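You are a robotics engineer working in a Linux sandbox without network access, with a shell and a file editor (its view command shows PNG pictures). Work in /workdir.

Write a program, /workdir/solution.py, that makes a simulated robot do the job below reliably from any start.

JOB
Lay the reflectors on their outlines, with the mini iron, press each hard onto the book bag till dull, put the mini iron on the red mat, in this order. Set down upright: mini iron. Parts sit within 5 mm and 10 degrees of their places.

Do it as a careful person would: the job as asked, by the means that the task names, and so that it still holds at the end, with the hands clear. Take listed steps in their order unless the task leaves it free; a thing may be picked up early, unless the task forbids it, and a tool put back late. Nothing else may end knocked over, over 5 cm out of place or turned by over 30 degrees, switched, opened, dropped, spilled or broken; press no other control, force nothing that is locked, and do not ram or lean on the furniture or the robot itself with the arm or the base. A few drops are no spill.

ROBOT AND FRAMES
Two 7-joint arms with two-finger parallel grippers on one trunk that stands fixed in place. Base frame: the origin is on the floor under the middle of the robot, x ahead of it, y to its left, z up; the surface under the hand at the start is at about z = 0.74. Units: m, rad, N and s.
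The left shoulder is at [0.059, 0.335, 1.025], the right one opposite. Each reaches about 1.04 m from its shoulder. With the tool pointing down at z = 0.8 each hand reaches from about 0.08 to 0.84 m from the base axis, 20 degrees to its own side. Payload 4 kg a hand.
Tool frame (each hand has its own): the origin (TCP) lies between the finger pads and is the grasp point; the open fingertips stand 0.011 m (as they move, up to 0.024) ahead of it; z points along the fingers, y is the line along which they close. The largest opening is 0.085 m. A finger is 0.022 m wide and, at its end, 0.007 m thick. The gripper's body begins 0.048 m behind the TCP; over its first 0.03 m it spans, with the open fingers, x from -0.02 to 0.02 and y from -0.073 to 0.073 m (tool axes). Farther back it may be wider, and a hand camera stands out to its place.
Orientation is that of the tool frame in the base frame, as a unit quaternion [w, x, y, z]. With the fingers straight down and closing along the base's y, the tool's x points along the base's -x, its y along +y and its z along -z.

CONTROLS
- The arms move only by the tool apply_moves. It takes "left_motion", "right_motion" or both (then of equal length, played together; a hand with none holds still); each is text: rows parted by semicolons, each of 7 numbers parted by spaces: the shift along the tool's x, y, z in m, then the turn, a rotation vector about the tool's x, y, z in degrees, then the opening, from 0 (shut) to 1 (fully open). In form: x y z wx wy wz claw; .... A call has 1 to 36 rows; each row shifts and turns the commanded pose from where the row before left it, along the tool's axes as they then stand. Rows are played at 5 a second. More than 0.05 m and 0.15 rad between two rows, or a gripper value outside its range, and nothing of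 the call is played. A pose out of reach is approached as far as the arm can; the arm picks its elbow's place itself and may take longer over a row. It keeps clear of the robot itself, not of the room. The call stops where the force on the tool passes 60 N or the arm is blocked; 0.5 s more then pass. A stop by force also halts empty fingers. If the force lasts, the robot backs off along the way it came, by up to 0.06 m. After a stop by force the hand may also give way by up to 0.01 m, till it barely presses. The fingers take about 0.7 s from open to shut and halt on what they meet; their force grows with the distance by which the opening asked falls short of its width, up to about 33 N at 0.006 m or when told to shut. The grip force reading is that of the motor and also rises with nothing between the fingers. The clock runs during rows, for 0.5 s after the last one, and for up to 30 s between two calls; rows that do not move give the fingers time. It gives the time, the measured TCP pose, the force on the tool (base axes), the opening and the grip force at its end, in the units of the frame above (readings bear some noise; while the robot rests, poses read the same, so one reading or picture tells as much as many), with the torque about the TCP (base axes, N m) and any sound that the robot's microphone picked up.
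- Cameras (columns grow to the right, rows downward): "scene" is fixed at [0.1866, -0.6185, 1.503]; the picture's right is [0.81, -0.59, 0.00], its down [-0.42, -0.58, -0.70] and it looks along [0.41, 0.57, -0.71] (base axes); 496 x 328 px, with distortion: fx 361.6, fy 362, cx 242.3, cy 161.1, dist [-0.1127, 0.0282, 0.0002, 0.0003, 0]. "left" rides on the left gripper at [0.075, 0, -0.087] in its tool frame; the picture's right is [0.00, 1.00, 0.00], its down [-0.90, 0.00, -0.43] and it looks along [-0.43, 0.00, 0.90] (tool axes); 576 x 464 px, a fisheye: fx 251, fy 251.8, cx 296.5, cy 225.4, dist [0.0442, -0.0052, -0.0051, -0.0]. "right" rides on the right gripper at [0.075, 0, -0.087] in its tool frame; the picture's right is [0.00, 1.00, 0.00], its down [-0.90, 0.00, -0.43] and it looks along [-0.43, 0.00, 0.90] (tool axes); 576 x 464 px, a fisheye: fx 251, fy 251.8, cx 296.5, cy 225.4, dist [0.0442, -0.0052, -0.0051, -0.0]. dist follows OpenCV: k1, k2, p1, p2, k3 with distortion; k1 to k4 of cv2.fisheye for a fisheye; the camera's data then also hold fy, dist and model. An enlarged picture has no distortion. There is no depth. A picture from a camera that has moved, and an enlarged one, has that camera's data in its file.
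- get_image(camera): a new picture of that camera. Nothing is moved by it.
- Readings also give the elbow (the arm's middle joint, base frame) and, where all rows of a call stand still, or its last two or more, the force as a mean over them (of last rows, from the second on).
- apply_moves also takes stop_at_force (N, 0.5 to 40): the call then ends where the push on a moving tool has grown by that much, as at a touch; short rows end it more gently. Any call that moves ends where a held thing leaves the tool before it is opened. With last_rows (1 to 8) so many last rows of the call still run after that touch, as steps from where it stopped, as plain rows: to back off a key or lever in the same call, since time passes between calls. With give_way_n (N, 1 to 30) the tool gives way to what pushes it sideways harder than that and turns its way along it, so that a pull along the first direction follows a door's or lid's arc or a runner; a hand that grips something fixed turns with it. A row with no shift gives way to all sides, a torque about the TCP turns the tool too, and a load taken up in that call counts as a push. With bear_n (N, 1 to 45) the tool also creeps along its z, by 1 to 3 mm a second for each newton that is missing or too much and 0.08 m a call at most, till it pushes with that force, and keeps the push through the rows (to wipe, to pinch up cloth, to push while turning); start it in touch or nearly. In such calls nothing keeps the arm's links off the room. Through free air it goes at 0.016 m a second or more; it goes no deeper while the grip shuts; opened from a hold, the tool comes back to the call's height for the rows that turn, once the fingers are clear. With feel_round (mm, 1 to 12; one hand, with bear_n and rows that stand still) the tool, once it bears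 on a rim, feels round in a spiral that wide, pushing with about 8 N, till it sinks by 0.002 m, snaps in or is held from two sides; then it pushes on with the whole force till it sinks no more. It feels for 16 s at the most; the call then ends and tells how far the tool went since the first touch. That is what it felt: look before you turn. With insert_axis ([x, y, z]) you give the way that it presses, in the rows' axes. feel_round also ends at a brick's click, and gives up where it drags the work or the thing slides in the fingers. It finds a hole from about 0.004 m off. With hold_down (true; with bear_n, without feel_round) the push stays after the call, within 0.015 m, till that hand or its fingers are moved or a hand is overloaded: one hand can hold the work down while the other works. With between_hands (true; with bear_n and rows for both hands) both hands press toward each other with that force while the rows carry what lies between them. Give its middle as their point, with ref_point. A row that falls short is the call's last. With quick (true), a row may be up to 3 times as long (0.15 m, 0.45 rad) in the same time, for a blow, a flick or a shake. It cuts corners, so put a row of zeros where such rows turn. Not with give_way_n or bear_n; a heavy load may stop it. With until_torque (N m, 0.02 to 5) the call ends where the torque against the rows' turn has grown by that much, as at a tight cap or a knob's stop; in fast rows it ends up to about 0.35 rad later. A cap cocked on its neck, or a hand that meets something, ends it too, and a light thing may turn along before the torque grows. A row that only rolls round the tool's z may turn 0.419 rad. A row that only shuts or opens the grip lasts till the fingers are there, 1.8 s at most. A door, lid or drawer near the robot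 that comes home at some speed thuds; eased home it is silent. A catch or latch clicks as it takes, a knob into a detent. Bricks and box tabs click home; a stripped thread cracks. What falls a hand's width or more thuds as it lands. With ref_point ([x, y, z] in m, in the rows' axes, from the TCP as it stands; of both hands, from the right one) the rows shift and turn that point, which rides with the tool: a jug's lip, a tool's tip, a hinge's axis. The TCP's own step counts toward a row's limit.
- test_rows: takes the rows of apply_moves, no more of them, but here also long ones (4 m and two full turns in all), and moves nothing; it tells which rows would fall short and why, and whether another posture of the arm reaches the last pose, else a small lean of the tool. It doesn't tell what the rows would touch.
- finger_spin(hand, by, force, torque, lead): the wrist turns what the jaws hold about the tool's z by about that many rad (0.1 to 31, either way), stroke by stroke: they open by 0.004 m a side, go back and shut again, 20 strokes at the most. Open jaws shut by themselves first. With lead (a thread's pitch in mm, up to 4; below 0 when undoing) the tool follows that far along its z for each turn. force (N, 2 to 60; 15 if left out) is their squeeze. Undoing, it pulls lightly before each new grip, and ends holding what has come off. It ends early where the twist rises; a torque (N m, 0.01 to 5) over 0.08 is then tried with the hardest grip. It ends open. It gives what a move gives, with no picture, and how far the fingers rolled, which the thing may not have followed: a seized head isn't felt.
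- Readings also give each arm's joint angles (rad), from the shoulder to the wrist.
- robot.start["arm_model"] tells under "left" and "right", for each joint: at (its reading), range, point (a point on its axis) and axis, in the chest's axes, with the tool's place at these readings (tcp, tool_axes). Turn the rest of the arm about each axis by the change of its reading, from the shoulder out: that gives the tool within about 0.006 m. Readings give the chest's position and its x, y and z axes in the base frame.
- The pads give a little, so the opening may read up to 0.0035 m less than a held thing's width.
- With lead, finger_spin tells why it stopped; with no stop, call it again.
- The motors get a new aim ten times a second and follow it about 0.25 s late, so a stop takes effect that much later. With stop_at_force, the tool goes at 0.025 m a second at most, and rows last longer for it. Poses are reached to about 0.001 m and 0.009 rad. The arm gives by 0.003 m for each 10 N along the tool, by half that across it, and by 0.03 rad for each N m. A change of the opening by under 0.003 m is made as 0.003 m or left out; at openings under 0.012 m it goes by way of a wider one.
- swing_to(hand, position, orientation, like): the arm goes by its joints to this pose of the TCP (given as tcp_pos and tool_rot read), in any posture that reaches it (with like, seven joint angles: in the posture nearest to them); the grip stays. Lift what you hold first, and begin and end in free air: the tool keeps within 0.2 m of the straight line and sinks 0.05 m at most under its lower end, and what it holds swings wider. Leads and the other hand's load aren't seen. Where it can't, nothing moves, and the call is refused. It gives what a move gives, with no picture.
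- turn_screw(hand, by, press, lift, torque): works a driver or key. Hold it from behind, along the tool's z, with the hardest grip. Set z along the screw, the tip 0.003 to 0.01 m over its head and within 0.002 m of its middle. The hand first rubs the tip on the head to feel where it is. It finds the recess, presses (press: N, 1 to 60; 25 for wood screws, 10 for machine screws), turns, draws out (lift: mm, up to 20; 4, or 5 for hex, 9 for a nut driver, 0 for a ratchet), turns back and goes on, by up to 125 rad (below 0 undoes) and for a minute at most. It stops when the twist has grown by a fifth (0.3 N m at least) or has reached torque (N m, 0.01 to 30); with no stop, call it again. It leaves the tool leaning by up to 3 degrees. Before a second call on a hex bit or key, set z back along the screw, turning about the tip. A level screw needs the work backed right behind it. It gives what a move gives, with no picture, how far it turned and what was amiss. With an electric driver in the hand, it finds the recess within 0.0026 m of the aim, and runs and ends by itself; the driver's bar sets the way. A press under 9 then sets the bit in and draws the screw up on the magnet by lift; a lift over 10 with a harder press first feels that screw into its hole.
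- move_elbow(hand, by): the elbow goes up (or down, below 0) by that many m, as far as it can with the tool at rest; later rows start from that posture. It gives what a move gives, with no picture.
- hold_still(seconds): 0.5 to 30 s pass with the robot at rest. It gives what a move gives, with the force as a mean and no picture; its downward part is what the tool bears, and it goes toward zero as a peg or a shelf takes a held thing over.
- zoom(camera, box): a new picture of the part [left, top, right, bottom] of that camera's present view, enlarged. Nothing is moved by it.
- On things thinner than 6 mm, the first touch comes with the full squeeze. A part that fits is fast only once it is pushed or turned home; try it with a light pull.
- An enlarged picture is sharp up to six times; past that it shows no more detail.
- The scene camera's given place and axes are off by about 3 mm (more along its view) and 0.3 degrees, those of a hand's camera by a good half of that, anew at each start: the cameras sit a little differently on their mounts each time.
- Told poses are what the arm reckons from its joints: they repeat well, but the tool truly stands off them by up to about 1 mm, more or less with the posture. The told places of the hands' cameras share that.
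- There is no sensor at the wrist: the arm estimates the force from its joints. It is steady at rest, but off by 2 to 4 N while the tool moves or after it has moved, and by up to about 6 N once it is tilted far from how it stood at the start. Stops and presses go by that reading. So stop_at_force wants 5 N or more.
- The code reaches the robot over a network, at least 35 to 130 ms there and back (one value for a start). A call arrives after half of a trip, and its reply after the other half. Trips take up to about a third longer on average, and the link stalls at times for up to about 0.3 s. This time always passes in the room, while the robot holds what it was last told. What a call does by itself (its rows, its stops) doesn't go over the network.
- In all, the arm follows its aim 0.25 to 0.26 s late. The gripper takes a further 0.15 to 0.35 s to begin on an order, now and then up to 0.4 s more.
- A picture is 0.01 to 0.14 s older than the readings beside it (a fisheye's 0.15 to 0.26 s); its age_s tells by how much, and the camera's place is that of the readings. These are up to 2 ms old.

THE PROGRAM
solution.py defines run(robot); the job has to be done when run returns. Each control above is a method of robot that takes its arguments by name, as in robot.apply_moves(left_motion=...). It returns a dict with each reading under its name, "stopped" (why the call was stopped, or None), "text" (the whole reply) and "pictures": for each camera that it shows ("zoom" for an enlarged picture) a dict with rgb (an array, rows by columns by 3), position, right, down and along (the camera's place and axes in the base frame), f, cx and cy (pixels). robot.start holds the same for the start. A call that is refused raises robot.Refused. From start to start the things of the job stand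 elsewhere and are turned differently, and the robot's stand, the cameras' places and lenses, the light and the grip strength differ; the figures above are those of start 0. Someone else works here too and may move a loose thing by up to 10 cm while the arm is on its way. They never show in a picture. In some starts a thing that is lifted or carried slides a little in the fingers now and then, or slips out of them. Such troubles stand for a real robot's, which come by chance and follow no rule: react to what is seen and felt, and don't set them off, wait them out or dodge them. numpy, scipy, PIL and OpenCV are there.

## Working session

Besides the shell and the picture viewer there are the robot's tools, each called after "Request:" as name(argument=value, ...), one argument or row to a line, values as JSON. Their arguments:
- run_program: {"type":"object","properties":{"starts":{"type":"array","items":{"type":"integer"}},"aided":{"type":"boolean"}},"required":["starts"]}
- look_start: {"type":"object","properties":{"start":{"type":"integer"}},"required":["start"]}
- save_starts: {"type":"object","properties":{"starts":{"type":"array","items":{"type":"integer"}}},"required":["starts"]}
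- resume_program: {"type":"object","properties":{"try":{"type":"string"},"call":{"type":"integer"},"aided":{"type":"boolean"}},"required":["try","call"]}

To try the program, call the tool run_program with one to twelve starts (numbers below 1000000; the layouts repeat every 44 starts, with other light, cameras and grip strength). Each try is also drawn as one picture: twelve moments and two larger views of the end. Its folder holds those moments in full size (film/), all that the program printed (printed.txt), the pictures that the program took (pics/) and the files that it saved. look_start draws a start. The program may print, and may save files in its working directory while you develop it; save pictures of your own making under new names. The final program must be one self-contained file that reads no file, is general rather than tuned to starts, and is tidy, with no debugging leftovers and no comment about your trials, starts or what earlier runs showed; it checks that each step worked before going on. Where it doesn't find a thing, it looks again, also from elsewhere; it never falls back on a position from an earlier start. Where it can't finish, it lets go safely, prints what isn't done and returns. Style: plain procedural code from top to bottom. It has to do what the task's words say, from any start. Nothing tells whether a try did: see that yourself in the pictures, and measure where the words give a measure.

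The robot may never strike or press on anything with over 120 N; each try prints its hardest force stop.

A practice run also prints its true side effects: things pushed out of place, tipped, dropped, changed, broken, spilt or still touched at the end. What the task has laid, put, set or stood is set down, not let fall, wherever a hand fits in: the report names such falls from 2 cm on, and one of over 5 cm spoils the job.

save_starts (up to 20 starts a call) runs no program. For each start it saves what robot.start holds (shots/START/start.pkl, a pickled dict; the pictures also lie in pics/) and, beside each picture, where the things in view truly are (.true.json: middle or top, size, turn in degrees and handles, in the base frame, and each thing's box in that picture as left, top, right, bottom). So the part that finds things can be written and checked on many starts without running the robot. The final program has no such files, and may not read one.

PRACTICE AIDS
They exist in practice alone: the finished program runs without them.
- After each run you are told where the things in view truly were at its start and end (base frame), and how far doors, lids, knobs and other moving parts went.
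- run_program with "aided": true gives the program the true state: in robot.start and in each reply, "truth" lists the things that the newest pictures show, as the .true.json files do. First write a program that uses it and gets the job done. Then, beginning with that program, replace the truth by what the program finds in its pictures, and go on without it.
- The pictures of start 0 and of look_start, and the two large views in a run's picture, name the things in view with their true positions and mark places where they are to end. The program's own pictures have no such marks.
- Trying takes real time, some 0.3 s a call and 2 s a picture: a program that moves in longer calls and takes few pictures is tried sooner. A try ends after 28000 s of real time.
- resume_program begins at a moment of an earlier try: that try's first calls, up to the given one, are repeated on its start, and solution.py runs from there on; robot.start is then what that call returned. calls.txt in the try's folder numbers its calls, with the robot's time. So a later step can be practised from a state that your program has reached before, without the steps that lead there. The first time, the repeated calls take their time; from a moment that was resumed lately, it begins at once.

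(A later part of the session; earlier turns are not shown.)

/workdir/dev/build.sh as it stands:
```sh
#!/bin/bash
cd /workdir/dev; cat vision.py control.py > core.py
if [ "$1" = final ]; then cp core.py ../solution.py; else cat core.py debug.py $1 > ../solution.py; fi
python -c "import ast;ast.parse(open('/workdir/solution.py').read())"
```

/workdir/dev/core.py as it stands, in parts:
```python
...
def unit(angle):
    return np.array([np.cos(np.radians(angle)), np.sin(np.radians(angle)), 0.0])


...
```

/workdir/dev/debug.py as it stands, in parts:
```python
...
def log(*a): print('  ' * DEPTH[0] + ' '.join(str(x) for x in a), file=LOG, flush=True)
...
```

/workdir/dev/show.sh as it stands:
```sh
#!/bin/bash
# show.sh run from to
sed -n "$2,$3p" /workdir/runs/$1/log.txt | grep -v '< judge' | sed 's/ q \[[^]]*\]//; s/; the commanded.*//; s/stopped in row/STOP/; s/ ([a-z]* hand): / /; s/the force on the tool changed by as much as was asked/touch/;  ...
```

```bash
cd /workdir/dev && python ev.py 022 | sed 's/[0-9]*:STOP the held thing left the tool(bear) ; //g' | cut -c1-1000; grep -c SHORT ../runs/022*/log.txt; for d in ../runs/022*; do echo $d; grep -A2 "TROUBLE drop" $d/log.txt | grep -v '^--' | awk 'NR%3==0' | cut -c1-100; done
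```

```text
022_start57 dddddddd miss 2.5 bright 1.41 dull 0.73 lays 8 press 14 grasp 5 seat 5 swing 2 | All reflectors
      335:TROUBLE weak ; 367:TROUBLE drop <iron [0.5998 0.0752 0.8122] 400.2 m0.00> ; 370:press False ; 374:let_go False ; 393:TROUBLE drop <iron [ 0.5775 -0.1449  0.8139] 12.7 m0.00> ; 411:let_go False ; 458:TROUBLE drop <iron [ 0.5846 -0.      0.8131] 43.1 m0.00> ; 461:press False ; 465:let_go False ; 519:TROUBLE drop <iron [ 0.5428 -0.0842  0.8127] 90.3 m0.00> ; 522:press False ; 526:let_go False ; 570:TROUBLE weak
022_start63 dddddddd miss 3.1 bright 1.39 dull 0.77 lays 8 press 13 grasp 5 seat 5 swing 2 | All reflectors
      306:TROUBLE drop <iron [ 0.62   -0.2685  0.7991] 360.0 m0.00> ; 309:press False ; 313:let_go False ; 347:TROUBLE drop <iron [ 0.6189 -0.2318  0.8002] 367.7 m0.00> ; 350:press False ; 354:let_go False ; 408:TROUBLE weak ; 440:TROUBLE drop <iron [0.6587 0.0857 0.814 ] 18.1 m0.00> ; 443:press False ; 447:let_go False ; 468:TROUBLE drop <iron [ 0.6175 -0.2294  0.8004] 0.1 m0.00> ; 486:let_go False ; 516:STOP the arm was blocked; the com(bear) ; 563:TROUBLE weak
022_start67 dddddddd miss 3.6 bright 1.47 dull 1.56 lays 8 press 12 grasp 6 seat 6 swing 2 | All reflectors
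      301:STOP the held thing left the tool ; 306:let_go False ; 328:TROUBLE drop <iron [ 0.5691 -0.2446  0.8193] 374.8 m0.00> ; 331:press False ; 335:let_go False ; 355:TROUBLE drop <iron [ 0.5701 -0.2351  0.819 ] 4.6 m0.00> ; 373:let_go False ; 430:TROUBLE drop <iron [ 0.6103 -0.0291  0.8154] 374.8 m0.00> ; 433:press False ; 437:let_go False ; 473:TROUBLE drop <iron [ 0.5756 -0.2974  0.801 ] 33.4 m0.00> ; 476:press False ; 480:let_go False ; 570:TROUBLE weak ; 602:STOP the arm was blocked; the com(bear)
022_start68 dddddddd miss 2.9 bright 1.35 dull 0.73 lays 8 press 10 grasp 4 seat 4 swing 2 | All reflectors
      310:TROUBLE drop <iron [ 0.5687 -0.3307  0.7996] 367.2 m0.00> ; 313:press False ; 317:let_go False ; 336:TROUBLE drop <iron [ 0.566  -0.3573  0.7992] 2.6 m0.00> ; 354:let_go False ; 383:TROUBLE weak ; 475:TROUBLE drop <iron [ 0.5656 -0.289   0.7982] -0.2 m0.00> ; 493:let_go False
022_start69 dddddddd miss 3.0 bright 1.48 dull 0.69 lays 8 press 11 grasp 5 seat 5 swing 2 | All reflectors
      301:TROUBLE drop <iron [ 0.62   -0.233   0.8009] 367.4 m0.00> ; 304:press False ; 308:let_go False ; 345:TROUBLE drop <iron [ 0.6266 -0.1755  0.8236] 15.2 m0.00> ; 348:press False ; 352:let_go False ; 428:TROUBLE drop <iron [0.6591 0.0361 0.8149] 15.5 m0.00> ; 431:press False ; 435:let_go False ; 454:TROUBLE drop <iron [ 0.6245 -0.1531  0.8151] 2.4 m0.00> ; 472:let_go False
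022_start70 dddddddd miss 2.2 bright 1.39 dull 0.73 lays 8 press 12 grasp 5 seat 5 swing 2 | All reflectors
      326:TROUBLE drop <iron [ 0.6587 -0.2468  0.8142] 360.4 m0.00> ; 329:press False ; 333:let_go False ; 369:TROUBLE drop <iron [ 0.6182 -0.4099  0.8007] 2.3 m0.00> ; 372:press False ; 376:let_go False ; 413:TROUBLE drop <iron [ 0.6431 -0.2549  0.8146] 374.9 m0.00> ; 416:press False ; 420:let_go False ; 439:TROUBLE drop <iron [ 0.6405 -0.2665  0.8128] 16.2 m0.00> ; 457:let_go False ; 507:TROUBLE weak ; 588:STOP the arm was blocked; the com(bear)
../runs/022_start57/log.txt:0
../runs/022_start63/log.txt:0
../runs/022_start67/log.txt:0
../runs/022_start68/log.txt:0
../runs/022_start69/log.txt:0
../runs/022_start70/log.txt:0
../runs/022_start57
  # 204 t=423.8 apply right [0.6007, 0.0803, 0.8724] o 0.0201 F [-0.2, 3.0, -1.2] q [ 0.5  0.9 -0.3 
# 219 t=450.5 apply right [0.581, -0.1442, 0.8717] o 0.0201 F [0.0, 2.2, 0.6] q [ 0.3  0.6 -0.1  1.7
  # 255 t=537.9 apply right [0.5859, 0.0027, 0.8724] o 0.0201 F [-0.1, 1.5, -0.8] q [ 0.4  0.7 -0.3 
  # 289 t=608.0 apply right [0.5414, -0.0818, 0.8718] o 0.0201 F [-0.2, 4.3, -1.2] q [-0.1  0.8 -0.7
../runs/022_start63
  # 162 t=331.9 apply right [0.6242, -0.2688, 0.8567] o 0.02 F [0.2, 0.3, 0.5] q [ 0.   0.6 -0.1  1.
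  # 181 t=368.1 apply right [0.622, -0.2308, 0.8583] o 0.0207 F [0.2, 0.0, 1.4] q [ 0.1  0.7 -0.2  1
  # 235 t=476.0 apply right [0.6614, 0.0858, 0.8726] o 0.0207 F [-0.8, -0.1, 1.2] q [ 0.6  1.  -0.1 
# 252 t=504.4 apply right [0.6204, -0.2286, 0.8581] o 0.02 F [1.0, -2.5, 1.2] q [ 0.2  0.6 -0.   1.6
../runs/022_start67
  # 177 t=326.0 apply right [0.5734, -0.2435, 0.877] o 0.0209 F [-1.3, -1.6, -0.3] q [-0.   0.5 -0.2
# 193 t=351.2 apply right [0.5733, -0.2357, 0.8764] o 0.0205 F [-2.3, -1.1, -0.2] q [ 0.1  0.5 -0.1 
  # 235 t=441.3 apply right [0.6137, -0.029, 0.8728] o 0.0209 F [-2.7, -0.6, -0.1] q [ 0.5  0.7 -0.1
  # 256 t=483.8 apply right [0.5775, -0.2944, 0.8592] o 0.0209 F [-1.7, -0.7, -0.3] q [-0.3  0.6 -0.
../runs/022_start68
  # 167 t=313.4 apply right [0.5716, -0.3308, 0.8568] o 0.02 F [-0.6, -1.1, -0.7] q [-0.2  0.6 -0.2 
# 182 t=336.1 apply right [0.5691, -0.3574, 0.8571] o 0.02 F [-1.0, -0.2, -1.0] q [-0.2  0.5 -0.1  1
# 268 t=523.2 apply right [0.5684, -0.2905, 0.8582] o 0.02 F [-0.7, 0.0, -0.9] q [ 0.1  0.5  0.   1.
../runs/022_start69
  # 159 t=294.2 apply right [0.6237, -0.2323, 0.8587] o 0.0207 F [-1.8, -1.3, -1.0] q [ 0.1  0.7 -0.
  # 181 t=335.1 apply right [0.6295, -0.1739, 0.8819] o 0.0207 F [1.8, -1.6, -1.1] q [ 0.1  0.7 -0.2
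  # 230 t=437.0 apply right [0.6633, 0.0385, 0.8736] o 0.0207 F [-0.1, 1.0, 1.4] q [ 0.5  0.9 -0.1  
# 245 t=462.1 apply right [0.6273, -0.1522, 0.8731] o 0.0207 F [-0.2, -1.6, -0.5] q [ 0.3  0.7 -0.  
../runs/022_start70
  # 179 t=340.6 apply right [0.663, -0.245, 0.8715] o 0.0208 F [-1.3, 1.9, -2.2] q [ 0.1  0.7 -0.1  
  # 200 t=381.8 apply right [0.6226, -0.4079, 0.8591] o 0.0208 F [-1.1, 1.2, -1.8] q [-0.3  0.6 -0.2
  # 222 t=425.0 apply right [0.6454, -0.2534, 0.8735] o 0.0208 F [-1.3, 1.4, -1.3] q [-0.   0.7 -0.2
# 237 t=448.8 apply right [0.6434, -0.2663, 0.8707] o 0.0208 F [-0.5, -0.6, -1.5] q [-0.   0.7 -0.2 
```

```bash
cd /workdir/dev && cat > inj3.py <<'EOF'

# ---- fault injection: stale beliefs
RNG = [None]; COUNT = {}
def stale(thing, tag, p, most=1):
    if COUNT.get(tag, 0) < most and RNG[0].random() < p:
        COUNT[tag] = COUNT.get(tag, 0) + 1
        d = RNG[0].uniform(0.02, 0.1) * unit(RNG[0].uniform(0, 360)); a = RNG[0].uniform(-15, 15)
        thing['at'] = thing['at'] + d; thing['angle'] += a
        log('TROUBLE stale', tag, d[:2].round(3), round(a))
_bring, _press, _plan_iron, _put, _pick = bring, press, plan_iron, put_iron_back, pick_up
def bring(robot, hand, outline, turn):
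    stale(bag, 'bag-bring', 0.25, 2); return _bring(robot, hand, outline, turn)
def press(robot, hand, outline, way):
    stale(bag, 'bag-press', 0.25, 2); return _press(robot, hand, outline, way)
def plan_iron():
    stale(iron, 'iron', 0.7); return _plan_iron()
def put_iron_back(robot):
    stale(mat, 'mat', 0.9); return _put(robot)
def pick_up(robot, hand, part, lean, pinch):
    stale(part, 'part', 0.25, 2); return _pick(robot, hand, part, lean, pinch)
_run2 = run
def run(robot):
    RNG[0] = np.random.default_rng(int(robot.start['pictures']['scene']['rgb'].sum()))
    _run2(robot)
EOF
./build.sh inj3.py
```

```text
(no output)
```

Request:
run_program(
  starts=[71,72,73,74,75,76],
  aided=true,
)

```text
start 71: the program ran to its end; ended at 698 s after 342 calls; force stops 0; side effects: none; picture: runs/023_start71/film.png
truly, at the start (base frame, m): book bag middle [0.604, 0.02, 0.756], turned -90.0 degrees; reflective chevron middle [0.607, 0.383, 0.757], turned -90.0 degrees; reflective chevron middle [0.607, 0.315, 0.757], turned -90.0 degrees; reflective chevron middle [0.607, 0.247, 0.757], turned -90.0 degrees; reflective dot middle [0.522, 0.36, 0.757], turned -90.0 degrees; reflective dot middle [0.522, 0.27, 0.757], turned -90.0 degrees; reflective bar middle [0.697, 0.383, 0.757], turned -90.0 degrees; reflective bar middle [0.697, 0.315, 0.757], turned -90.0 degrees; reflective bar middle [0.697, 0.247, 0.757], turned -90.0 degrees; mini iron middle [0.591, -0.27, 0.792], turned 0.0 degrees; red mat top [0.587, -0.27, 0.754], turned 0.0 degrees; reflector board middle [0.607, 0.02, 0.748], turned -90.0 degrees; mini iron slider middle [0.631, -0.27, 0.792], slid to 0.011 (shut 0.0, open 0.011); red mat middle [0.587, -0.27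, 0.751], turned 0.0 degrees
truly, at the end (base frame, m): book bag middle [0.606, 0.022, 0.756], turned -90.0 degrees; reflective chevron middle [0.619, 0.022, 0.766], turned -90.0 degrees; reflective chevron middle [0.62, -0.035, 0.766], turned -90.0 degrees; reflective chevron middle [0.619, 0.078, 0.766], turned -89.0 degrees; reflective dot middle [0.619, 0.137, 0.766], turned -30.0 degrees; reflective dot middle [0.62, -0.095, 0.766], turned -60.0 degrees; reflective bar middle [0.54, 0.117, 0.766], turned 0.0 degrees; reflective bar middle [0.54, 0.022, 0.766], turned -1.0 degrees; reflective bar middle [0.539, -0.074, 0.766], turned 0.0 degrees; mini iron middle [0.588, -0.27, 0.792], turned -1.0 degrees; red mat top [0.587, -0.27, 0.754], turned 0.0 degrees; mini iron slider middle [0.629, -0.271, 0.792], slid to 0.011 (shut 0.0, open 0.011); red mat middle [0.587, -0.27, 0.751], turned 0.0 degrees
truly, parts that move: mini iron slider slides from 0 (shut) to 11 (open) mm: 11 at the start, 11 to 11 on the way, 11 at the end
All reflectors are pressed on, and the iron is on its mat.

start 72: the program ran to its end; ended at 741 s after 359 calls; force stops 1, the hardest at 60 N; side effects: none; picture: runs/023_start72/film.png
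truly, at the start (base frame, m): book bag middle [0.654, -0.03, 0.756], turned -90.0 degrees; reflective chevron middle [0.657, 0.333, 0.757], turned -90.0 degrees; reflective chevron middle [0.657, 0.265, 0.757], turned -90.0 degrees; reflective chevron middle [0.657, 0.197, 0.757], turned -90.0 degrees; reflective dot middle [0.572, 0.31, 0.757], turned -90.0 degrees; reflective dot middle [0.572, 0.22, 0.757], turned -90.0 degrees; reflective bar middle [0.747, 0.333, 0.757], turned -90.0 degrees; reflective bar middle [0.747, 0.265, 0.757], turned -90.0 degrees; reflective bar middle [0.747, 0.197, 0.757], turned -90.0 degrees; mini iron middle [0.641, -0.32, 0.792], turned 0.0 degrees; red mat top [0.637, -0.32, 0.754], turned 0.0 degrees; mini iron slider middle [0.681, -0.32, 0.792], slid to 0.011 (shut 0.0, open 0.011); reflector board middle [0.657, -0.03, 0.748], turned -90.0 degrees; red mat middle [0.637, -0.32, 0.751], turned 0.0 degrees
truly, at the end (base frame, m): book bag middle [0.656, -0.029, 0.756], turned -90.0 degrees; reflective chevron middle [0.669, 0.026, 0.766], turned -90.0 degrees; reflective chevron middle [0.669, -0.084, 0.766], turned -90.0 degrees; reflective chevron middle [0.67, -0.026, 0.766], turned -90.0 degrees; reflective dot middle [0.669, 0.086, 0.766], turned -30.0 degrees; reflective dot middle [0.67, -0.144, 0.766], turned -60.0 degrees; reflective bar middle [0.59, 0.066, 0.766], turned 2.0 degrees; reflective bar middle [0.59, -0.029, 0.766], turned 0.0 degrees; reflective bar middle [0.589, -0.123, 0.766], turned 180.0 degrees; mini iron middle [0.639, -0.32, 0.792], turned 0.0 degrees; red mat top [0.638, -0.32, 0.754], turned 0.0 degrees; red mat middle [0.638, -0.32, 0.751], turned 0.0 degrees; mini iron slider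 middle [0.679, -0.32, 0.792], slid to 0.011 (shut 0.0, open 0.011)
truly, parts that move: mini iron slider slides from 0 (shut) to 11 (open) mm: 11 at the start, 11 to 11 on the way, 11 at the end
All reflectors are pressed on, and the iron is on its mat.

start 73: the program ran to its end; ended at 822 s after 406 calls; force stops 0; side effects: none; picture: runs/023_start73/film.png
truly, at the start (base frame, m): book bag middle [0.604, -0.03, 0.756], turned -90.0 degrees; reflective chevron middle [0.607, 0.333, 0.757], turned -90.0 degrees; reflective chevron middle [0.607, 0.265, 0.757], turned -90.0 degrees; reflective chevron middle [0.607, 0.197, 0.757], turned -90.0 degrees; reflective dot middle [0.522, 0.31, 0.757], turned -90.0 degrees; reflective dot middle [0.522, 0.22, 0.757], turned -90.0 degrees; reflective bar middle [0.697, 0.333, 0.757], turned -90.0 degrees; reflective bar middle [0.697, 0.265, 0.757], turned -90.0 degrees; reflective bar middle [0.697, 0.197, 0.757], turned -90.0 degrees; mini iron middle [0.591, -0.32, 0.792], turned 0.0 degrees; red mat top [0.587, -0.32, 0.754], turned 0.0 degrees; reflector board middle [0.607, -0.03, 0.748], turned -90.0 degrees; mini iron slider middle [0.631, -0.32, 0.792], slid to 0.011 (shut 0.0, open 0.011); red mat middle [0.587, -0.32, 0.751], turned 0.0 degrees
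truly, at the end (base frame, m): book bag middle [0.606, -0.028, 0.756], turned -90.0 degrees; reflective chevron middle [0.619, 0.027, 0.766], turned -91.0 degrees; reflective chevron middle [0.619, -0.029, 0.766], turned -90.0 degrees; reflective chevron middle [0.619, -0.083, 0.766], turned -90.0 degrees; reflective dot middle [0.619, 0.087, 0.766], turned -30.0 degrees; reflective dot middle [0.62, -0.144, 0.766], turned -58.0 degrees; reflective bar middle [0.539, 0.067, 0.766], turned 0.0 degrees; reflective bar middle [0.538, -0.029, 0.766], turned 0.0 degrees; reflective bar middle [0.54, -0.123, 0.766], turned 180.0 degrees; mini iron middle [0.587, -0.321, 0.792], turned 0.0 degrees; red mat top [0.588, -0.32, 0.754], turned 0.0 degrees; mini iron slider middle [0.627, -0.32, 0.792], slid to 0.011 (shut 0.0, open 0.011); red mat middle [0.588, -0.32, 0.751], turned 0.0 degrees
truly, parts that move: mini iron slider slides from 0 (shut) to 11 (open) mm: 11 at the start, 11 to 11 on the way, 11 at the end
All reflectors are pressed on, and the iron is on its mat.

start 74: the program ran to its end; ended at 678 s after 326 calls; force stops 0; side effects: none; picture: runs/023_start74/film.png
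truly, at the start (base frame, m): book bag middle [0.654, -0.03, 0.756], turned -90.0 degrees; reflective chevron middle [0.657, 0.333, 0.757], turned -90.0 degrees; reflective chevron middle [0.657, 0.265, 0.757], turned -90.0 degrees; reflective chevron middle [0.657, 0.197, 0.757], turned -90.0 degrees; reflective dot middle [0.572, 0.31, 0.757], turned -90.0 degrees; reflective dot middle [0.572, 0.22, 0.757], turned -90.0 degrees; reflective bar middle [0.747, 0.333, 0.757], turned -90.0 degrees; reflective bar middle [0.747, 0.265, 0.757], turned -90.0 degrees; reflective bar middle [0.747, 0.197, 0.757], turned -90.0 degrees; mini iron middle [0.641, -0.32, 0.792], turned 0.0 degrees; red mat top [0.637, -0.32, 0.754], turned 0.0 degrees; mini iron slider middle [0.681, -0.32, 0.792], slid to 0.011 (shut 0.0, open 0.011); red mat middle [0.637, -0.32, 0.751], turned 0.0 degrees; reflector board middle [0.657, -0.03, 0.748], turned -90.0 degrees
truly, at the end (base frame, m): book bag middle [0.656, -0.028, 0.756], turned -90.0 degrees; reflective chevron middle [0.669, 0.025, 0.766], turned -90.0 degrees; reflective chevron middle [0.669, -0.029, 0.766], turned -90.0 degrees; reflective chevron middle [0.671, -0.084, 0.766], turned -88.0 degrees; reflective dot middle [0.671, 0.086, 0.766], turned -22.0 degrees; reflective dot middle [0.669, -0.143, 0.766], turned -60.0 degrees; reflective bar middle [0.589, 0.067, 0.766], turned 0.0 degrees; reflective bar middle [0.59, -0.029, 0.766], turned 0.0 degrees; reflective bar middle [0.59, -0.123, 0.766], turned 0.0 degrees; mini iron middle [0.639, -0.32, 0.792], turned 0.0 degrees; red mat top [0.638, -0.32, 0.754], turned 0.0 degrees; red mat middle [0.638, -0.32, 0.751], turned 0.0 degrees; mini iron slider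 middle [0.68, -0.32, 0.792], slid to 0.011 (shut 0.0, open 0.011)
truly, parts that move: mini iron slider slides from 0 (shut) to 11 (open) mm: 11 at the start, 11 to 11 on the way, 11 at the end
All reflectors are pressed on, and the iron is on its mat.

start 75: the program ran to its end; ended at 709 s after 354 calls; force stops 0; side effects: none; picture: runs/023_start75/film.png
truly, at the start (base frame, m): book bag middle [0.604, -0.03, 0.756], turned -90.0 degrees; reflective chevron middle [0.607, 0.333, 0.757], turned -90.0 degrees; reflective chevron middle [0.607, 0.265, 0.757], turned -90.0 degrees; reflective chevron middle [0.607, 0.197, 0.757], turned -90.0 degrees; reflective dot middle [0.522, 0.31, 0.757], turned -90.0 degrees; reflective dot middle [0.522, 0.22, 0.757], turned -90.0 degrees; reflective bar middle [0.697, 0.333, 0.757], turned -90.0 degrees; reflective bar middle [0.697, 0.265, 0.757], turned -90.0 degrees; reflective bar middle [0.697, 0.197, 0.757], turned -90.0 degrees; mini iron middle [0.591, -0.32, 0.792], turned 0.0 degrees; red mat top [0.587, -0.32, 0.754], turned 0.0 degrees; mini iron slider middle [0.631, -0.32, 0.792], slid to 0.011 (shut 0.0, open 0.011); red mat middle [0.587, -0.32, 0.751], turned 0.0 degrees; reflector board middle [0.607, -0.03, 0.748], turned -90.0 degrees
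truly, at the end (base frame, m): book bag middle [0.606, -0.028, 0.756], turned -90.0 degrees; reflective chevron middle [0.619, 0.026, 0.766], turned -89.0 degrees; reflective chevron middle [0.62, -0.029, 0.766], turned -90.0 degrees; reflective chevron middle [0.619, -0.085, 0.766], turned -90.0 degrees; reflective dot middle [0.621, 0.086, 0.766], turned 36.0 degrees; reflective dot middle [0.619, -0.143, 0.766], turned -150.0 degrees; reflective bar middle [0.538, 0.067, 0.766], turned 0.0 degrees; reflective bar middle [0.538, -0.029, 0.766], turned 1.0 degrees; reflective bar middle [0.539, -0.124, 0.766], turned 0.0 degrees; mini iron middle [0.588, -0.32, 0.792], turned 0.0 degrees; red mat top [0.587, -0.32, 0.754], turned 0.0 degrees; mini iron slider middle [0.629, -0.32, 0.792], slid to 0.011 (shut 0.0, open 0.011); red mat middle [0.587, -0.32, 0.751], turned 0.0 degrees
truly, parts that move: mini iron slider slides from 0 (shut) to 11 (open) mm: 11 at the start, 11 to 11 on the way, 11 at the end
All reflectors are pressed on, and the iron is on its mat.

start 76: the program ran to its end; ended at 757 s after 346 calls; force stops 0; side effects: none; picture: runs/023_start76/film.png
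truly, at the start (base frame, m): book bag middle [0.604, -0.03, 0.756], turned -90.0 degrees; reflective chevron middle [0.607, 0.333, 0.757], turned -90.0 degrees; reflective chevron middle [0.607, 0.265, 0.757], turned -90.0 degrees; reflective chevron middle [0.607, 0.197, 0.757], turned -90.0 degrees; reflective dot middle [0.522, 0.31, 0.757], turned -90.0 degrees; reflective dot middle [0.522, 0.22, 0.757], turned -90.0 degrees; reflective bar middle [0.697, 0.333, 0.757], turned -90.0 degrees; reflective bar middle [0.697, 0.265, 0.757], turned -90.0 degrees; reflective bar middle [0.697, 0.197, 0.757], turned -90.0 degrees; mini iron middle [0.591, -0.32, 0.792], turned 0.0 degrees; red mat top [0.587, -0.32, 0.754], turned 0.0 degrees; mini iron slider middle [0.631, -0.32, 0.792], slid to 0.011 (shut 0.0, open 0.011); red mat middle [0.587, -0.32, 0.751], turned 0.0 degrees; reflector board middle [0.607, -0.03, 0.748], turned -90.0 degrees
truly, at the end (base frame, m): book bag middle [0.605, -0.028, 0.756], turned -90.0 degrees; reflective chevron middle [0.617, 0.025, 0.766], turned -90.0 degrees; reflective chevron middle [0.618, -0.029, 0.766], turned -90.0 degrees; reflective chevron middle [0.618, -0.082, 0.766], turned -90.0 degrees; reflective dot middle [0.617, 0.086, 0.766], turned -30.0 degrees; reflective dot middle [0.617, -0.144, 0.766], turned -86.0 degrees; reflective bar middle [0.538, 0.066, 0.766], turned 0.0 degrees; reflective bar middle [0.537, -0.028, 0.766], turned 1.0 degrees; reflective bar middle [0.538, -0.123, 0.766], turned 0.0 degrees; mini iron middle [0.588, -0.32, 0.792], turned 1.0 degrees; red mat top [0.587, -0.32, 0.754], turned 0.0 degrees; mini iron slider middle [0.628, -0.32, 0.792], slid to 0.011 (shut 0.0, open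 0.011); red mat middle [0.587, -0.32, 0.751], turned 0.0 degrees
truly, parts that move: mini iron slider slides from 0 (shut) to 11 (open) mm: 11 at the start, 11 to 11 on the way, 11 at the end
All reflectors are pressed on, and the iron is on its mat.
```

```bash
cd /workdir/dev && python ev.py 023 | sed 's/[0-9]*:STOP the held thing left the tool(bear) ; //g' | cut -c1-1300; grep -c SHORT ../runs/023*/log.txt
```

```text
023_start71 dddddddd miss 3.3 bright 1.48 dull 0.67 lays 12 press 10 grasp 2 seat 1 swing 2 | All reflectors
      39:TROUBLE stale bag-bring [-0.016 -0.053] 11 ; 45:follow_bag False ; 48:bring False ; 89:TROUBLE stale bag-bring [0.074 0.011] -5 ; 95:follow_bag False ; 105:follow_bag False ; 155:TROUBLE stale part [ 0.03  -0.018] -8 ; 161:find_again None ; 162:pick_up False ; 183:TROUBLE stale part [ 0.049 -0.03 ] -8 ; 188:find_again None ; 189:pick_up False ; 440:TROUBLE stale iron [0.075 0.014] 10 ; 444:find_iron None [([0.59 ; 493:TROUBLE stale bag-press [ 0.099 -0.012] -9 ; 498:follow_bag False ; 499:press False ; 534:TROUBLE stale bag-press [-0.02  0.04] 0 ; 539:follow_bag False ; 540:press False ; 638:TROUBLE stale mat [ 0.    -0.073] 11
023_start72 dddddddd miss 3.6 bright 1.35 dull 0.72 lays 13 press 10 grasp 2 seat 3 swing 2 | All reflectors
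      40:TROUBLE stale bag-bring [ 0.041 -0.018] 8 ; 46:follow_bag False ; 49:bring False ; 90:TROUBLE stale bag-bring [-0.024  0.029] 1 ; 96:follow_bag False ; 106:follow_bag False ; 126:TROUBLE stale part [-0.079  0.008] -14 ; 131:find_again None ; 132:pick_up False ; 173:let_go False ; 191:TROUBLE stale part [0.026 0.012] 5 ; 197:find_again None ; 198:pick_up False ; 387:STOP the held thing left the tool ; 390:let_go False ; 490:TROUBLE stale iron [0.055 0.059] -10 ; 494:find_iron None [([0.64 ; 516:TROUBLE stale bag-press [-0.005 -0.025] 15 ; 524:follow_bag False ; 525:press False ; 611:TROUBLE stale bag-press [ 0.017 -0.014] 14 ; 616:follow_bag False ; 617:press False ; 694:TROUBLE stale mat [-0.03  -0.025] -1
023_start73 dddddddd miss 2.4 bright 1.47 dull 1.74 lays 17 press 9 grasp 2 seat 1 swing 2 | All reflectors
      92:TROUBLE stale part [ 0.067 -0.058] 10 ; 101:pick_up False ; 105:let_go False ; 128:TROUBLE stale part [0.034 0.085] 14 ; 136:pick_up False ; 169:TROUBLE stale bag-bring [-0.01   0.094] 6 ; 175:follow_bag False ; 185:follow_bag False ; 215:TROUBLE stale bag-bring [-0.075  0.042] -1 ; 221:follow_bag False ; 231:follow_bag False ; 260:STOP the held thing left the tool ; 261:pick_up False ; 265:let_go False ; 291:pick_up False ; 295:let_go False ; 323:STOP the held thing left the tool ; 324:pick_up False ; 328:let_go False ; 364:STOP the held thing left the tool ; 365:bring False ; 369:let_go False ; 516:STOP the held thing left the tool ; 517:bring False ; 521:let_go False ; 624:TROUBLE stale iron [ 0.02  -0.097] -13 ; 628:find_iron None [([0.59 ; 650:TROUBLE stale bag-press [-0.011 -0.022] 7 ; 666:TROUBLE stale bag-press [-0.004  0.035] 14 ; 671:follow_bag False ; 672:press False ; 791:TROUBLE stale mat [-0.046  0.065] 10
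023_start74 dddddddd miss 3.4 bright 1.38 dull 0.7 lays 12 press 9 grasp 1 seat 1 swing 2 | All reflectors
      62:TROUBLE stale part [-0.043 -0.011] -5 ; 67:find_again None ; 68:pick_up False ; 100:TROUBLE stale bag-bring [-0.032 -0.016] -6 ; 106:follow_bag False ; 116:follow_bag False ; 177:TROUBLE stale bag-bring [ 0.014 -0.041] -9 ; 183:follow_bag False ; 186:bring False ; 278:TROUBLE stale part [-0.042 -0.031] -7 ; 283:find_again None ; 284:pick_up False ; 509:TROUBLE stale bag-press [-0.016  0.025] 7 ; 514:follow_bag False ; 515:press False ; 599:TROUBLE stale mat [-0.03  -0.091] 12
023_start75 dddddddd miss 2.6 bright 1.33 dull 0.75 lays 14 press 8 grasp 2 seat 1 swing 2 | All reflectors
      160:TROUBLE stale bag-bring [-0.008 -0.06 ] 6 ; 195:follow_bag False ; 198:bring False ; 319:TROUBLE stale part [-0.065 -0.065] 11 ; 325:find_again None ; 326:pick_up False ; 357:TROUBLE stale bag-bring [-0.071  0.065] -6 ; 363:follow_bag False ; 373:follow_bag False ; 418:let_go False ; 436:TROUBLE stale part [ 0.023 -0.03 ] 6 ; 441:find_again None ; 442:pick_up False ; 483:let_go False ; 524:TROUBLE stale iron [0.069 0.015] -14 ; 664:TROUBLE stale mat [-0.029  0.087] 1
023_start76 dddddddd miss 3.3 bright 1.53 dull 0.71 lays 12 press 10 grasp 1 seat 1 swing 2 | All reflectors
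      39:TROUBLE stale bag-bring [-0.031 -0.021] 8 ; 45:follow_bag False ; 48:bring False ; 141:TROUBLE stale part [-0.004  0.096] 9 ; 150:pick_up False ; 154:let_go False ; 177:TROUBLE stale part [-0.009 -0.063] -11 ; 182:find_again None ; 183:pick_up False ; 245:TROUBLE stale bag-bring [0.019 0.008] -14 ; 251:follow_bag False ; 254:bring False ; 541:TROUBLE stale bag-press [0.017 0.026] -10 ; 546:follow_bag False ; 547:press False ; 564:TROUBLE stale bag-press [-0.039  0.034] -12 ; 572:follow_bag False ; 573:press False ; 635:TROUBLE stale mat [-0.041 -0.087] 12
../runs/023_start71/log.txt:0
../runs/023_start72/log.txt:0
../runs/023_start73/log.txt:0
../runs/023_start74/log.txt:0
../runs/023_start75/log.txt:0
../runs/023_start76/log.txt:0
```

```bash
cd /workdir/dev && grep -n "60 N\|passed\|force on the tool p" ../runs/023_start72/log.txt | cut -c1-260 | head; n=$(grep -n "> grip_handle" ../runs/023_start72/log.txt | sed -n 2p | cut -d: -f1); ./show.sh 023_start72 $((n-12)) $((n+12)) 190; echo; ./show.sh 023_start72 160 175 190
```

```text
170:    # 74 t=146.8 apply left [0.6676, -0.0238, 0.7881] o 0.0487 F [-1.6, -1.8, 2.4] q [ 0.5  1.2 -0.3  0.6  0.2  1.3  1. ] {'stop_at_force': 6} stopped in row 6 (left hand): the force on the tool passed its limit at 60 N (the readings are from after the 
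# 256 t=493.2 left [0.4193, 0.3801, 0.9796] o 0.0835 F [-1.9, -1.3, -2.0] 
> press [, right, <O dot [ 0.668 -0.144] laid t1 p0 miss 1.2 shine 1.46>, 285]
 # 257 t=495.4 right [0.6213, -0.2442, 0.8594] o 0.0281 F [-0.1, -2.0, -3.0] 
 # 258 t=496.4 right [0.6214, -0.2443, 0.8765] o 0.0281 F [0.7, -1.4, -2.9] 
 # 259 t=497.6 right [0.6216, -0.2445, 0.8772] o 0.0281 F [0.6, -1.6, -3.0] 
 # 260 t=499.7 right [0.665, -0.1453, 0.8775] o 0.0281 F [1.4, -1.7, -1.4] 
 # 261 zoom pic 55 press
 < check_hold None <iron [ 0.6616 -0.146 0.8195] 374.6 m0.00>[-0.0185 0. 0.055 ]([0.684, -0.139, 0.826], 15.0, 0)
 < follow_bag True <bag [ 0.637 -0.032 0.7634] 89.6 llllllll>[([0.654, -0.03, 0.756], -90.0, 0)]
 # 262 t=501.2 right [0.6609, -0.1469, 0.8768] o 0.0281 F [1.4, -1.6, -2.5] 
 # 263 t=503.4 right [0.6621, -0.1465, 0.8568] o 0.0281 F [-0.1, -1.5, -1.2] {'stop_at_force': 6} STOP 8 touch
 # 264 t=504.6 right [0.6613, -0.1462, 0.8569] o 0.0281 F [0.1, -1.4, -0.7] {'stop_at_force': 6} STOP 3 touch
 > grip_handle [, right, 0.8237]
 # 265 t=506.0 right [0.6613, -0.1462, 0.857] o 0.0423 F [-0.5, -1.3, 1.4] 
 # 266 t=508.8 right [0.661, -0.1468, 0.8232] o 0.0423 F [0.0, -1.8, 1.6] {'stop_at_force': 6} STOP 11 touch
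 # 267 t=511.5 right [0.6614, -0.1467, 0.8249] o 0.0275 F [0.1, -0.6, 3.9] 
 < grip_handle None 
 # 268 t=519.3 right [0.6619, -0.147, 0.8247] o 0.0275 F [-3.2, -3.8, 36.9] {'bear_n': 35} 
 # 269 t=520.9 right [0.6643, -0.1453, 0.8407] o 0.0275 F [0.8, -1.7, -3.8] 
 # 270 t=522.1 right [0.6648, -0.1448, 0.8735] o 0.0275 F [0.9, -1.7, -3.6] 
 # 271 t=523.3 right [0.6612, -0.1474, 0.8724] o 0.0275 F [0.6, -1.6, -2.4] 
< press True 
> press [, right, <O chevron [ 0.666 -0.086] laid t3 p0 miss 0.3 shine 1.55>, 105]
 # 272 t=524.9 right [0.6607, -0.0866, 0.872] o 0.0275 F [0.4, -1.5, -2.8] 
 # 273 zoom pic 56 press

 < pick_up True 
 > bring [, left, <O chevron [ 0.668 -0.03 ] open t2 p0 miss 0.0 shine 0.00>, 0]
 # 70 t=142.0 left [0.6437, 0.0042, 0.8052] o 0.056 F [-1.5, -2.0, -2.5] 
 # 71 t=143.4 left [0.6687, 0.0037, 0.8051] o 0.056 F [-1.2, -1.1, -1.8] 
 # 72 zoom pic 17 bring
 < check_hold None <chevron [ 0.668 -0.0054 0.7888] 269.3 m0.00>[0.0091 0.0006 0.0163]([0.669, -0.004, 0.786], -90.0, 0)
 < follow_bag True <bag [ 0.6373 -0.0325 0.7685] 90.0 oooooooo>[([0.654, -0.03, 0.756], -90.0, 0)]
 # 73 t=145.1 left [0.6669, -0.0226, 0.8021] o 0.056 F [-0.8, 0.0, -2.4] 
 < bring True 
 > let_go [, left, 0.7685]
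 # 74 t=146.8 left [0.6676, -0.0238, 0.7881] o 0.0487 F [-1.6, -1.8, 2.4] {'stop_at_force': 6} STOP 6 the force on the tool passed its limit at 60 N (the readings are from after the 
 # 75 t=149.7 left [0.6674, -0.0236, 0.7881] o 0.0676 F [-1.2, -1.1, -1.7] 
 # 76 t=150.8 left [0.667, -0.0232, 0.8145] o 0.0676 F [-2.2, -1.7, -0.1] 
 < let_go False 
 > search [, [ 0.667 -0.0232 0.8145]]
 # 77 t=152.3 left [0.6651, -0.0217, 0.8813] o 0.0853 F [-1.5, -0.5, -0.5] 
```

```bash
cd /workdir/dev && ./show.sh 023_start73 213 372 175 | grep -v "note_spare\|search\|zoom" | head -120
```

```text
 # 100 t=208.7 left [0.5971, 0.1326, 0.7987] o 0.056 F [2.1, -1.8, 0.8] 
 < pick_up True 
 TROUBLE stale bag-bring [-0.075 0.042] -1
 > bring [, left, <O chevron [0.538 0.068] open t4 p0 miss 0.0 shine 0.00>, 0]
 # 101 t=210.3 left [0.5977, 0.1018, 0.7994] o 0.056 F [1.6, 0.9, -0.1] 
 # 102 t=211.9 left [0.5386, 0.1032, 0.7992] o 0.056 F [2.5, -0.5, 0.3] 
 < check_hold None <chevron [0.5399 0.0928 0.7817] 269.9 m0.00>[ 0.0105 -0.0013 0.0175]([0.539, 0.09, 0.781], -91.0, 1)
 < follow_bag False <bag [0.5075 0.0124 0.7652] 89.3 ollooooo>[([0.604, -0.03, 0.756], -90.0, 0)]
 # 104 t=213.7 left [0.5365, 0.0773, 0.7998] o 0.056 F [2.7, -1.1, 0.4] 
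 < bring True 
 > let_go [, left, 0.7652]
 # 105 t=215.6 left [0.5366, 0.0777, 0.785] o 0.056 F [2.5, 0.3, 0.1] {'stop_at_force': 6} STOP 7 touch
 # 106 t=218.0 left [0.5366, 0.0777, 0.7849] o 0.068 F [2.6, 0.5, -0.3] 
 # 107 t=219.3 left [0.5364, 0.0776, 0.815] o 0.068 F [2.0, 0.5, -0.7] 
 < let_go True 
 # 108 t=220.9 left [0.5369, 0.1225, 0.8796] o 0.0853 F [3.1, -0.6, 0.3] 
 < follow_bag False <bag [0.5075 0.0124 0.7652] 89.3 ollooooo>[([0.604, -0.03, 0.756], -90.0, 0)]
 # 110 t=225.8 left [0.4493, 0.0116, 0.9723] o 0.0853 F [2.5, -0.6, 0.5] 
 < follow_bag True <bag [ 0.5825 -0.0292 0.7646] 89.7 ollooooo>[([0.604, -0.03, 0.756], -90.0, 0)]
 # 112 t=227.7 left [0.523, -0.0296, 0.9709] o 0.0853 F [2.6, 0.1, -0.6] 
 < follow_bag True <bag [ 0.5829 -0.0295 0.7652] 89.8 ollooooo>[([0.604, -0.03, 0.756], -90.0, 0)]
< lay None 
> lay [, <chevron [0.5331 0.0652 0.7676] 269.1 m1.00>, <O chevron [0.613 0.026] open t4 p0 miss 0.0 shine 0.00>, [left, 0, [0, -0.0105, 0.056, 0], 0]]
 > pick_up [, left, <chevron [0.5331 0.0652 0.7676] 269.1 m1.00>, 0, [0, -0.0105, 0.056, 0]]
 # 114 t=233.2 left [0.5341, 0.0859, 0.8804] o 0.07 F [1.6, 1.0, -0.8] 
 # 115 t=234.8 left [0.5328, 0.0857, 0.8172] o 0.07 F [2.1, 0.1, -0.9] 
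 < find_again <chevron [0.538 0.0671 0.7676] 269.4 m1.00> <chevron [0.5331 0.0652 0.7676] 269.1 m1.00>([0.537, 0.064, 0.766], -91.0, 0)
 # 117 t=236.3 left [0.5384, 0.0776, 0.7999] o 0.07 F [3.0, 0.1, -0.1] 
 # 118 t=238.4 left [0.539, 0.0776, 0.7812] o 0.07 F [1.4, -0.4, 1.0] {'stop_at_force': 6} STOP 8 touch
 # 119 t=240.7 left [0.5385, 0.0769, 0.7833] o 0.062 F [1.3, 1.6, 0.7] {'bear_n': 8} STOP 6 the held thing left the tool
 # 120 t=242.5 left [0.5391, 0.0761, 0.7852] o 0.056 F [0.5, 0.5, 7.7] {'bear_n': 8} 
 # 121 t=243.6 left [0.5398, 0.0762, 0.7886] o 0.0484 F [1.6, -1.1, 1.8] STOP 2 the held thing left the tool
 < pick_up False 
 > let_go [, left, 0.74]
 # 122 t=246.0 left [0.5397, 0.076, 0.7884] o 0.0685 F [1.2, -1.4, 1.0] 
 # 123 t=247.3 left [0.5399, 0.0753, 0.8189] o 0.0685 F [2.5, -0.2, -0.9] 
 < let_go False 
 # 124 t=248.7 left [0.5401, 0.0759, 0.8793] o 0.0853 F [2.0, -1.4, -1.0] 
 # 125 t=253.1 left [0.5231, -0.0299, 0.9716] o 0.0853 F [1.8, 0.0, 0.2] 
 < follow_bag True <bag [ 0.583 -0.0291 0.7652] 89.8 ollooooo>[([0.604, -0.03, 0.756], -90.0, 0)]
< lay None 
> lay [, <chevron [0.5402 0.0639 0.7676] 269.2 m1.00>, <O chevron [0.613 0.026] open t5 p0 miss 0.0 shine 0.00>, [left, 0, [90, 0.0064, 0.028, 30], 90]]
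 > pick_up [, left, <chevron [0.5402 0.0639 0.7676] 269.2 m1.00>, 0, [90, 0.0064, 0.028, 30]]
 # 127 t=256.1 left [0.53, 0.0573, 0.8797] o 0.0416 F [2.7, -0.2, -0.4] 
 # 128 t=257.5 left [0.5304, 0.0582, 0.8224] o 0.0416 F [1.3, 0.0, -0.4] 
 < find_again <chevron [0.5403 0.0636 0.7676] 268.8 m1.00> <chevron [0.5402 0.0639 0.7676] 269.2 m1.00>([0.544, 0.062, 0.766], -91.0, 0)
 # 130 t=259.1 left [0.5397, 0.0566, 0.8037] o 0.0416 F [0.9, 0.3, 0.8] 
 # 131 t=261.0 left [0.5392, 0.0573, 0.7872] o 0.0416 F [0.7, 0.4, 0.9] {'stop_at_force': 6} STOP 7 touch
 # 132 t=263.9 left [0.5425, 0.0567, 0.7911] o 0.0209 F [1.3, 1.6, 11.2] {'bear_n': 8} 
 < pick_up False 
 > let_go [, left, 0.74]
 # 133 t=266.7 left [0.5422, 0.0567, 0.7912] o 0.0407 F [1.4, -0.8, 0.5] 
 # 134 t=267.9 left [0.5401, 0.0569, 0.8149] o 0.0407 F [1.5, 0.2, 0.6] 
 < let_go False 
 # 135 t=269.4 left [0.5401, 0.0565, 0.8797] o 0.0853 F [0.5, -1.5, -0.2] 
 # 136 t=271.2 left [0.5238, -0.0287, 0.9712] o 0.0853 F [1.7, -0.4, -0.2] 
 < follow_bag True <bag [ 0.5829 -0.0292 0.7653] 89.8 ollooooo>[([0.604, -0.03, 0.756], -90.0, 0)]
< lay None 
> lay [, <chevron [0.5401 0.0643 0.7677] 274.5 m1.00>, <O chevron [0.613 0.026] open t6 p0 miss 0.0 shine 0.00>, [right, 0, [180, -0.0105, 0.056, 0], 180]]
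 > pick_up [, right, <chevron [0.5401 0.0643 0.7677] 274.5 m1.00>, 0, [180, -0.0105, 0.056, 0]]
 # 138 t=278.2 left [0.4201, 0.3796, 0.9805] o 0.0853 F [0.3, -0.8, -0.4] 
 # 139 t=281.8 right [0.5401, 0.0645, 0.879] o 0.0704 F [-0.6, 0.0, -0.8] 
 # 140 t=283.3 right [0.5407, 0.0641, 0.8182] o 0.0704 F [0.1, 2.2, -0.1] 
 < find_again <chevron [0.5446 0.0591 0.7677] 274.7 m0.96> <chevron [0.5401 0.0643 0.7677] 274.5 m1.00>([0.544, 0.063, 0.766], -86.0, 0)
 # 142 t=284.8 right [0.5437, 0.0701, 0.8001] o 0.0704 F [-0.2, -0.3, 0.4] 
 # 143 t=286.9 right [0.5437, 0.0696, 0.7807] o 0.0704 F [-1.9, 0.4, 2.5] {'stop_at_force': 6} STOP 8 touch
 # 144 t=289.5 right [0.545, 0.0703, 0.783] o 0.0616 F [-1.2, -0.2, -0.1] {'bear_n': 8} STOP 6 the held thing left the tool
 # 145 t=291.1 right [0.5456, 0.0715, 0.7848] o 0.056 F [-2.3, -0.1, 6.7] {'bear_n': 8} 
 # 146 t=291.9 right [0.5449, 0.071, 0.7881] o 0.0484 F [-0.4, 1.5, 0.9] STOP 3 the held thing left the tool
 < pick_up False 
 > let_go [, right, 0.74]
 # 147 t=294.4 right [0.5446, 0.0707, 0.7881] o 0.0685 F [-1.1, 1.1, 0.7] 
 # 148 t=295.7 right [0.5449, 0.071, 0.8181] o 0.0685 F [-0.9, 0.3, -1.6] 
 < let_go False 
 # 149 t=297.1 right [0.5447, 0.0705, 0.88] o 0.0853 F [-1.1, 0.0, -0.8] 
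 # 150 t=301.8 right [0.5238, -0.0285, 0.9718] o 0.0853 F [-1.7, 1.2, -0.3] 
 < follow_bag True <bag [ 0.5841 -0.0305 0.7697] 89.9 ollooooo>[([0.604, -0.03, 0.756], -90.0, 0)]
< lay None 
> lay [, <chevron [0.5471 0.0638 0.7721] 273.8 m0.98>, <O chevron [0.614 0.025] open t7 p0 miss 0.0 shine 0.00>, [left, 0, [0, -0.0105, 0.056, 0], 0]]
 > pick_up [, left, <chevron [0.5471 0.0638 0.7721] 273.8 m0.98>, 0, [0, -0.0105, 0.056, 0]]
 # 152 t=308.4 right [0.4194, -0.3797, 0.9795] o 0.0853 F [0.1, 1.3, 0.1] 
 # 153 t=311.2 left [0.5454, 0.084, 0.8799] o 0.07 F [1.6, 1.1, -0.9] 
 # 154 t=312.7 left [0.5463, 0.0845, 0.8219] o 0.07 F [0.9, 0.2, -0.3] 
 < find_again <chevron [0.5506 0.0653 0.7721] 273.7 m0.92> <chevron [0.5471 0.0638 0.7721] 273.8 m0.98>([0.55, 0.064, 0.766], -86.0, 0)
 # 156 t=314.2 left [0.5498, 0.0755, 0.8049] o 0.07 F [1.6, 1.1, -0.6] 
 # 157 t=316.6 left [0.5498, 0.0761, 0.7811] o 0.07 F [1.6, 0.6, 1.8] {'stop_at_force': 6} STOP 9 touch
 # 158 t=318.6 left [0.5504, 0.0754, 0.7833] o 0.0616 F [2.4, -0.2, 1.1] {'bear_n': 8} STOP 6 the held thing left the tool
 # 159 t=320.2 left [0.5511, 0.0746, 0.7849] o 0.056 F [-0.3, 0.2, 7.8] {'bear_n': 8} 
 # 160 t=321.8 left [0.5508, 0.0749, 0.8028] o 0.056 F [2.6, -0.2, 0.2] 
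 < pick_up True 
 > bring [, left, <O chevron [0.614 0.025] open t8 p0 miss 0.0 shine 0.00>, 0]
 # 161 t=323.3 left [0.5514, 0.06, 0.8044] o 0.056 F [1.9, 0.4, 0.3] 
 # 162 t=324.9 left [0.6147, 0.0597, 0.8039] o 0.056 F [1.8, -0.2, -0.2] 
 < check_hold None <chevron [0.6154 0.0518 0.7851] 269.9 m0.00>[ 0.008 -0.0007 0.0187]([0.615, 0.048, 0.785], -90.0, 0)
 < follow_bag True <bag [ 0.5879 -0.0277 0.7653] 89.8 ollooooo>[([0.604, -0.03, 0.756], -90.0, 0)]
 # 164 t=325.9 left [0.6145, 0.0502, 0.801] o 0.0484 F [3.1, -0.1, 1.0] STOP 1 the held thing left the tool
 < bring False 
 > let_go [, left, 0.74]
 # 165 t=328.3 left [0.6149, 0.0503, 0.801] o 0.0685 F [3.0, -0.7, 0.5] 
 # 166 t=329.5 left [0.6148, 0.0504, 0.8317] o 0.0685 F [1.9, 0.5, -0.2] 
 < let_go False 
 # 167 t=330.9 left [0.6149, 0.0506, 0.8798] o 0.0853 F [2.1, 0.0, -0.2] 
 # 168 t=335.4 left [0.5284, -0.0282, 0.972] o 0.0853 F [1.8, 0.4, -0.6] 
```

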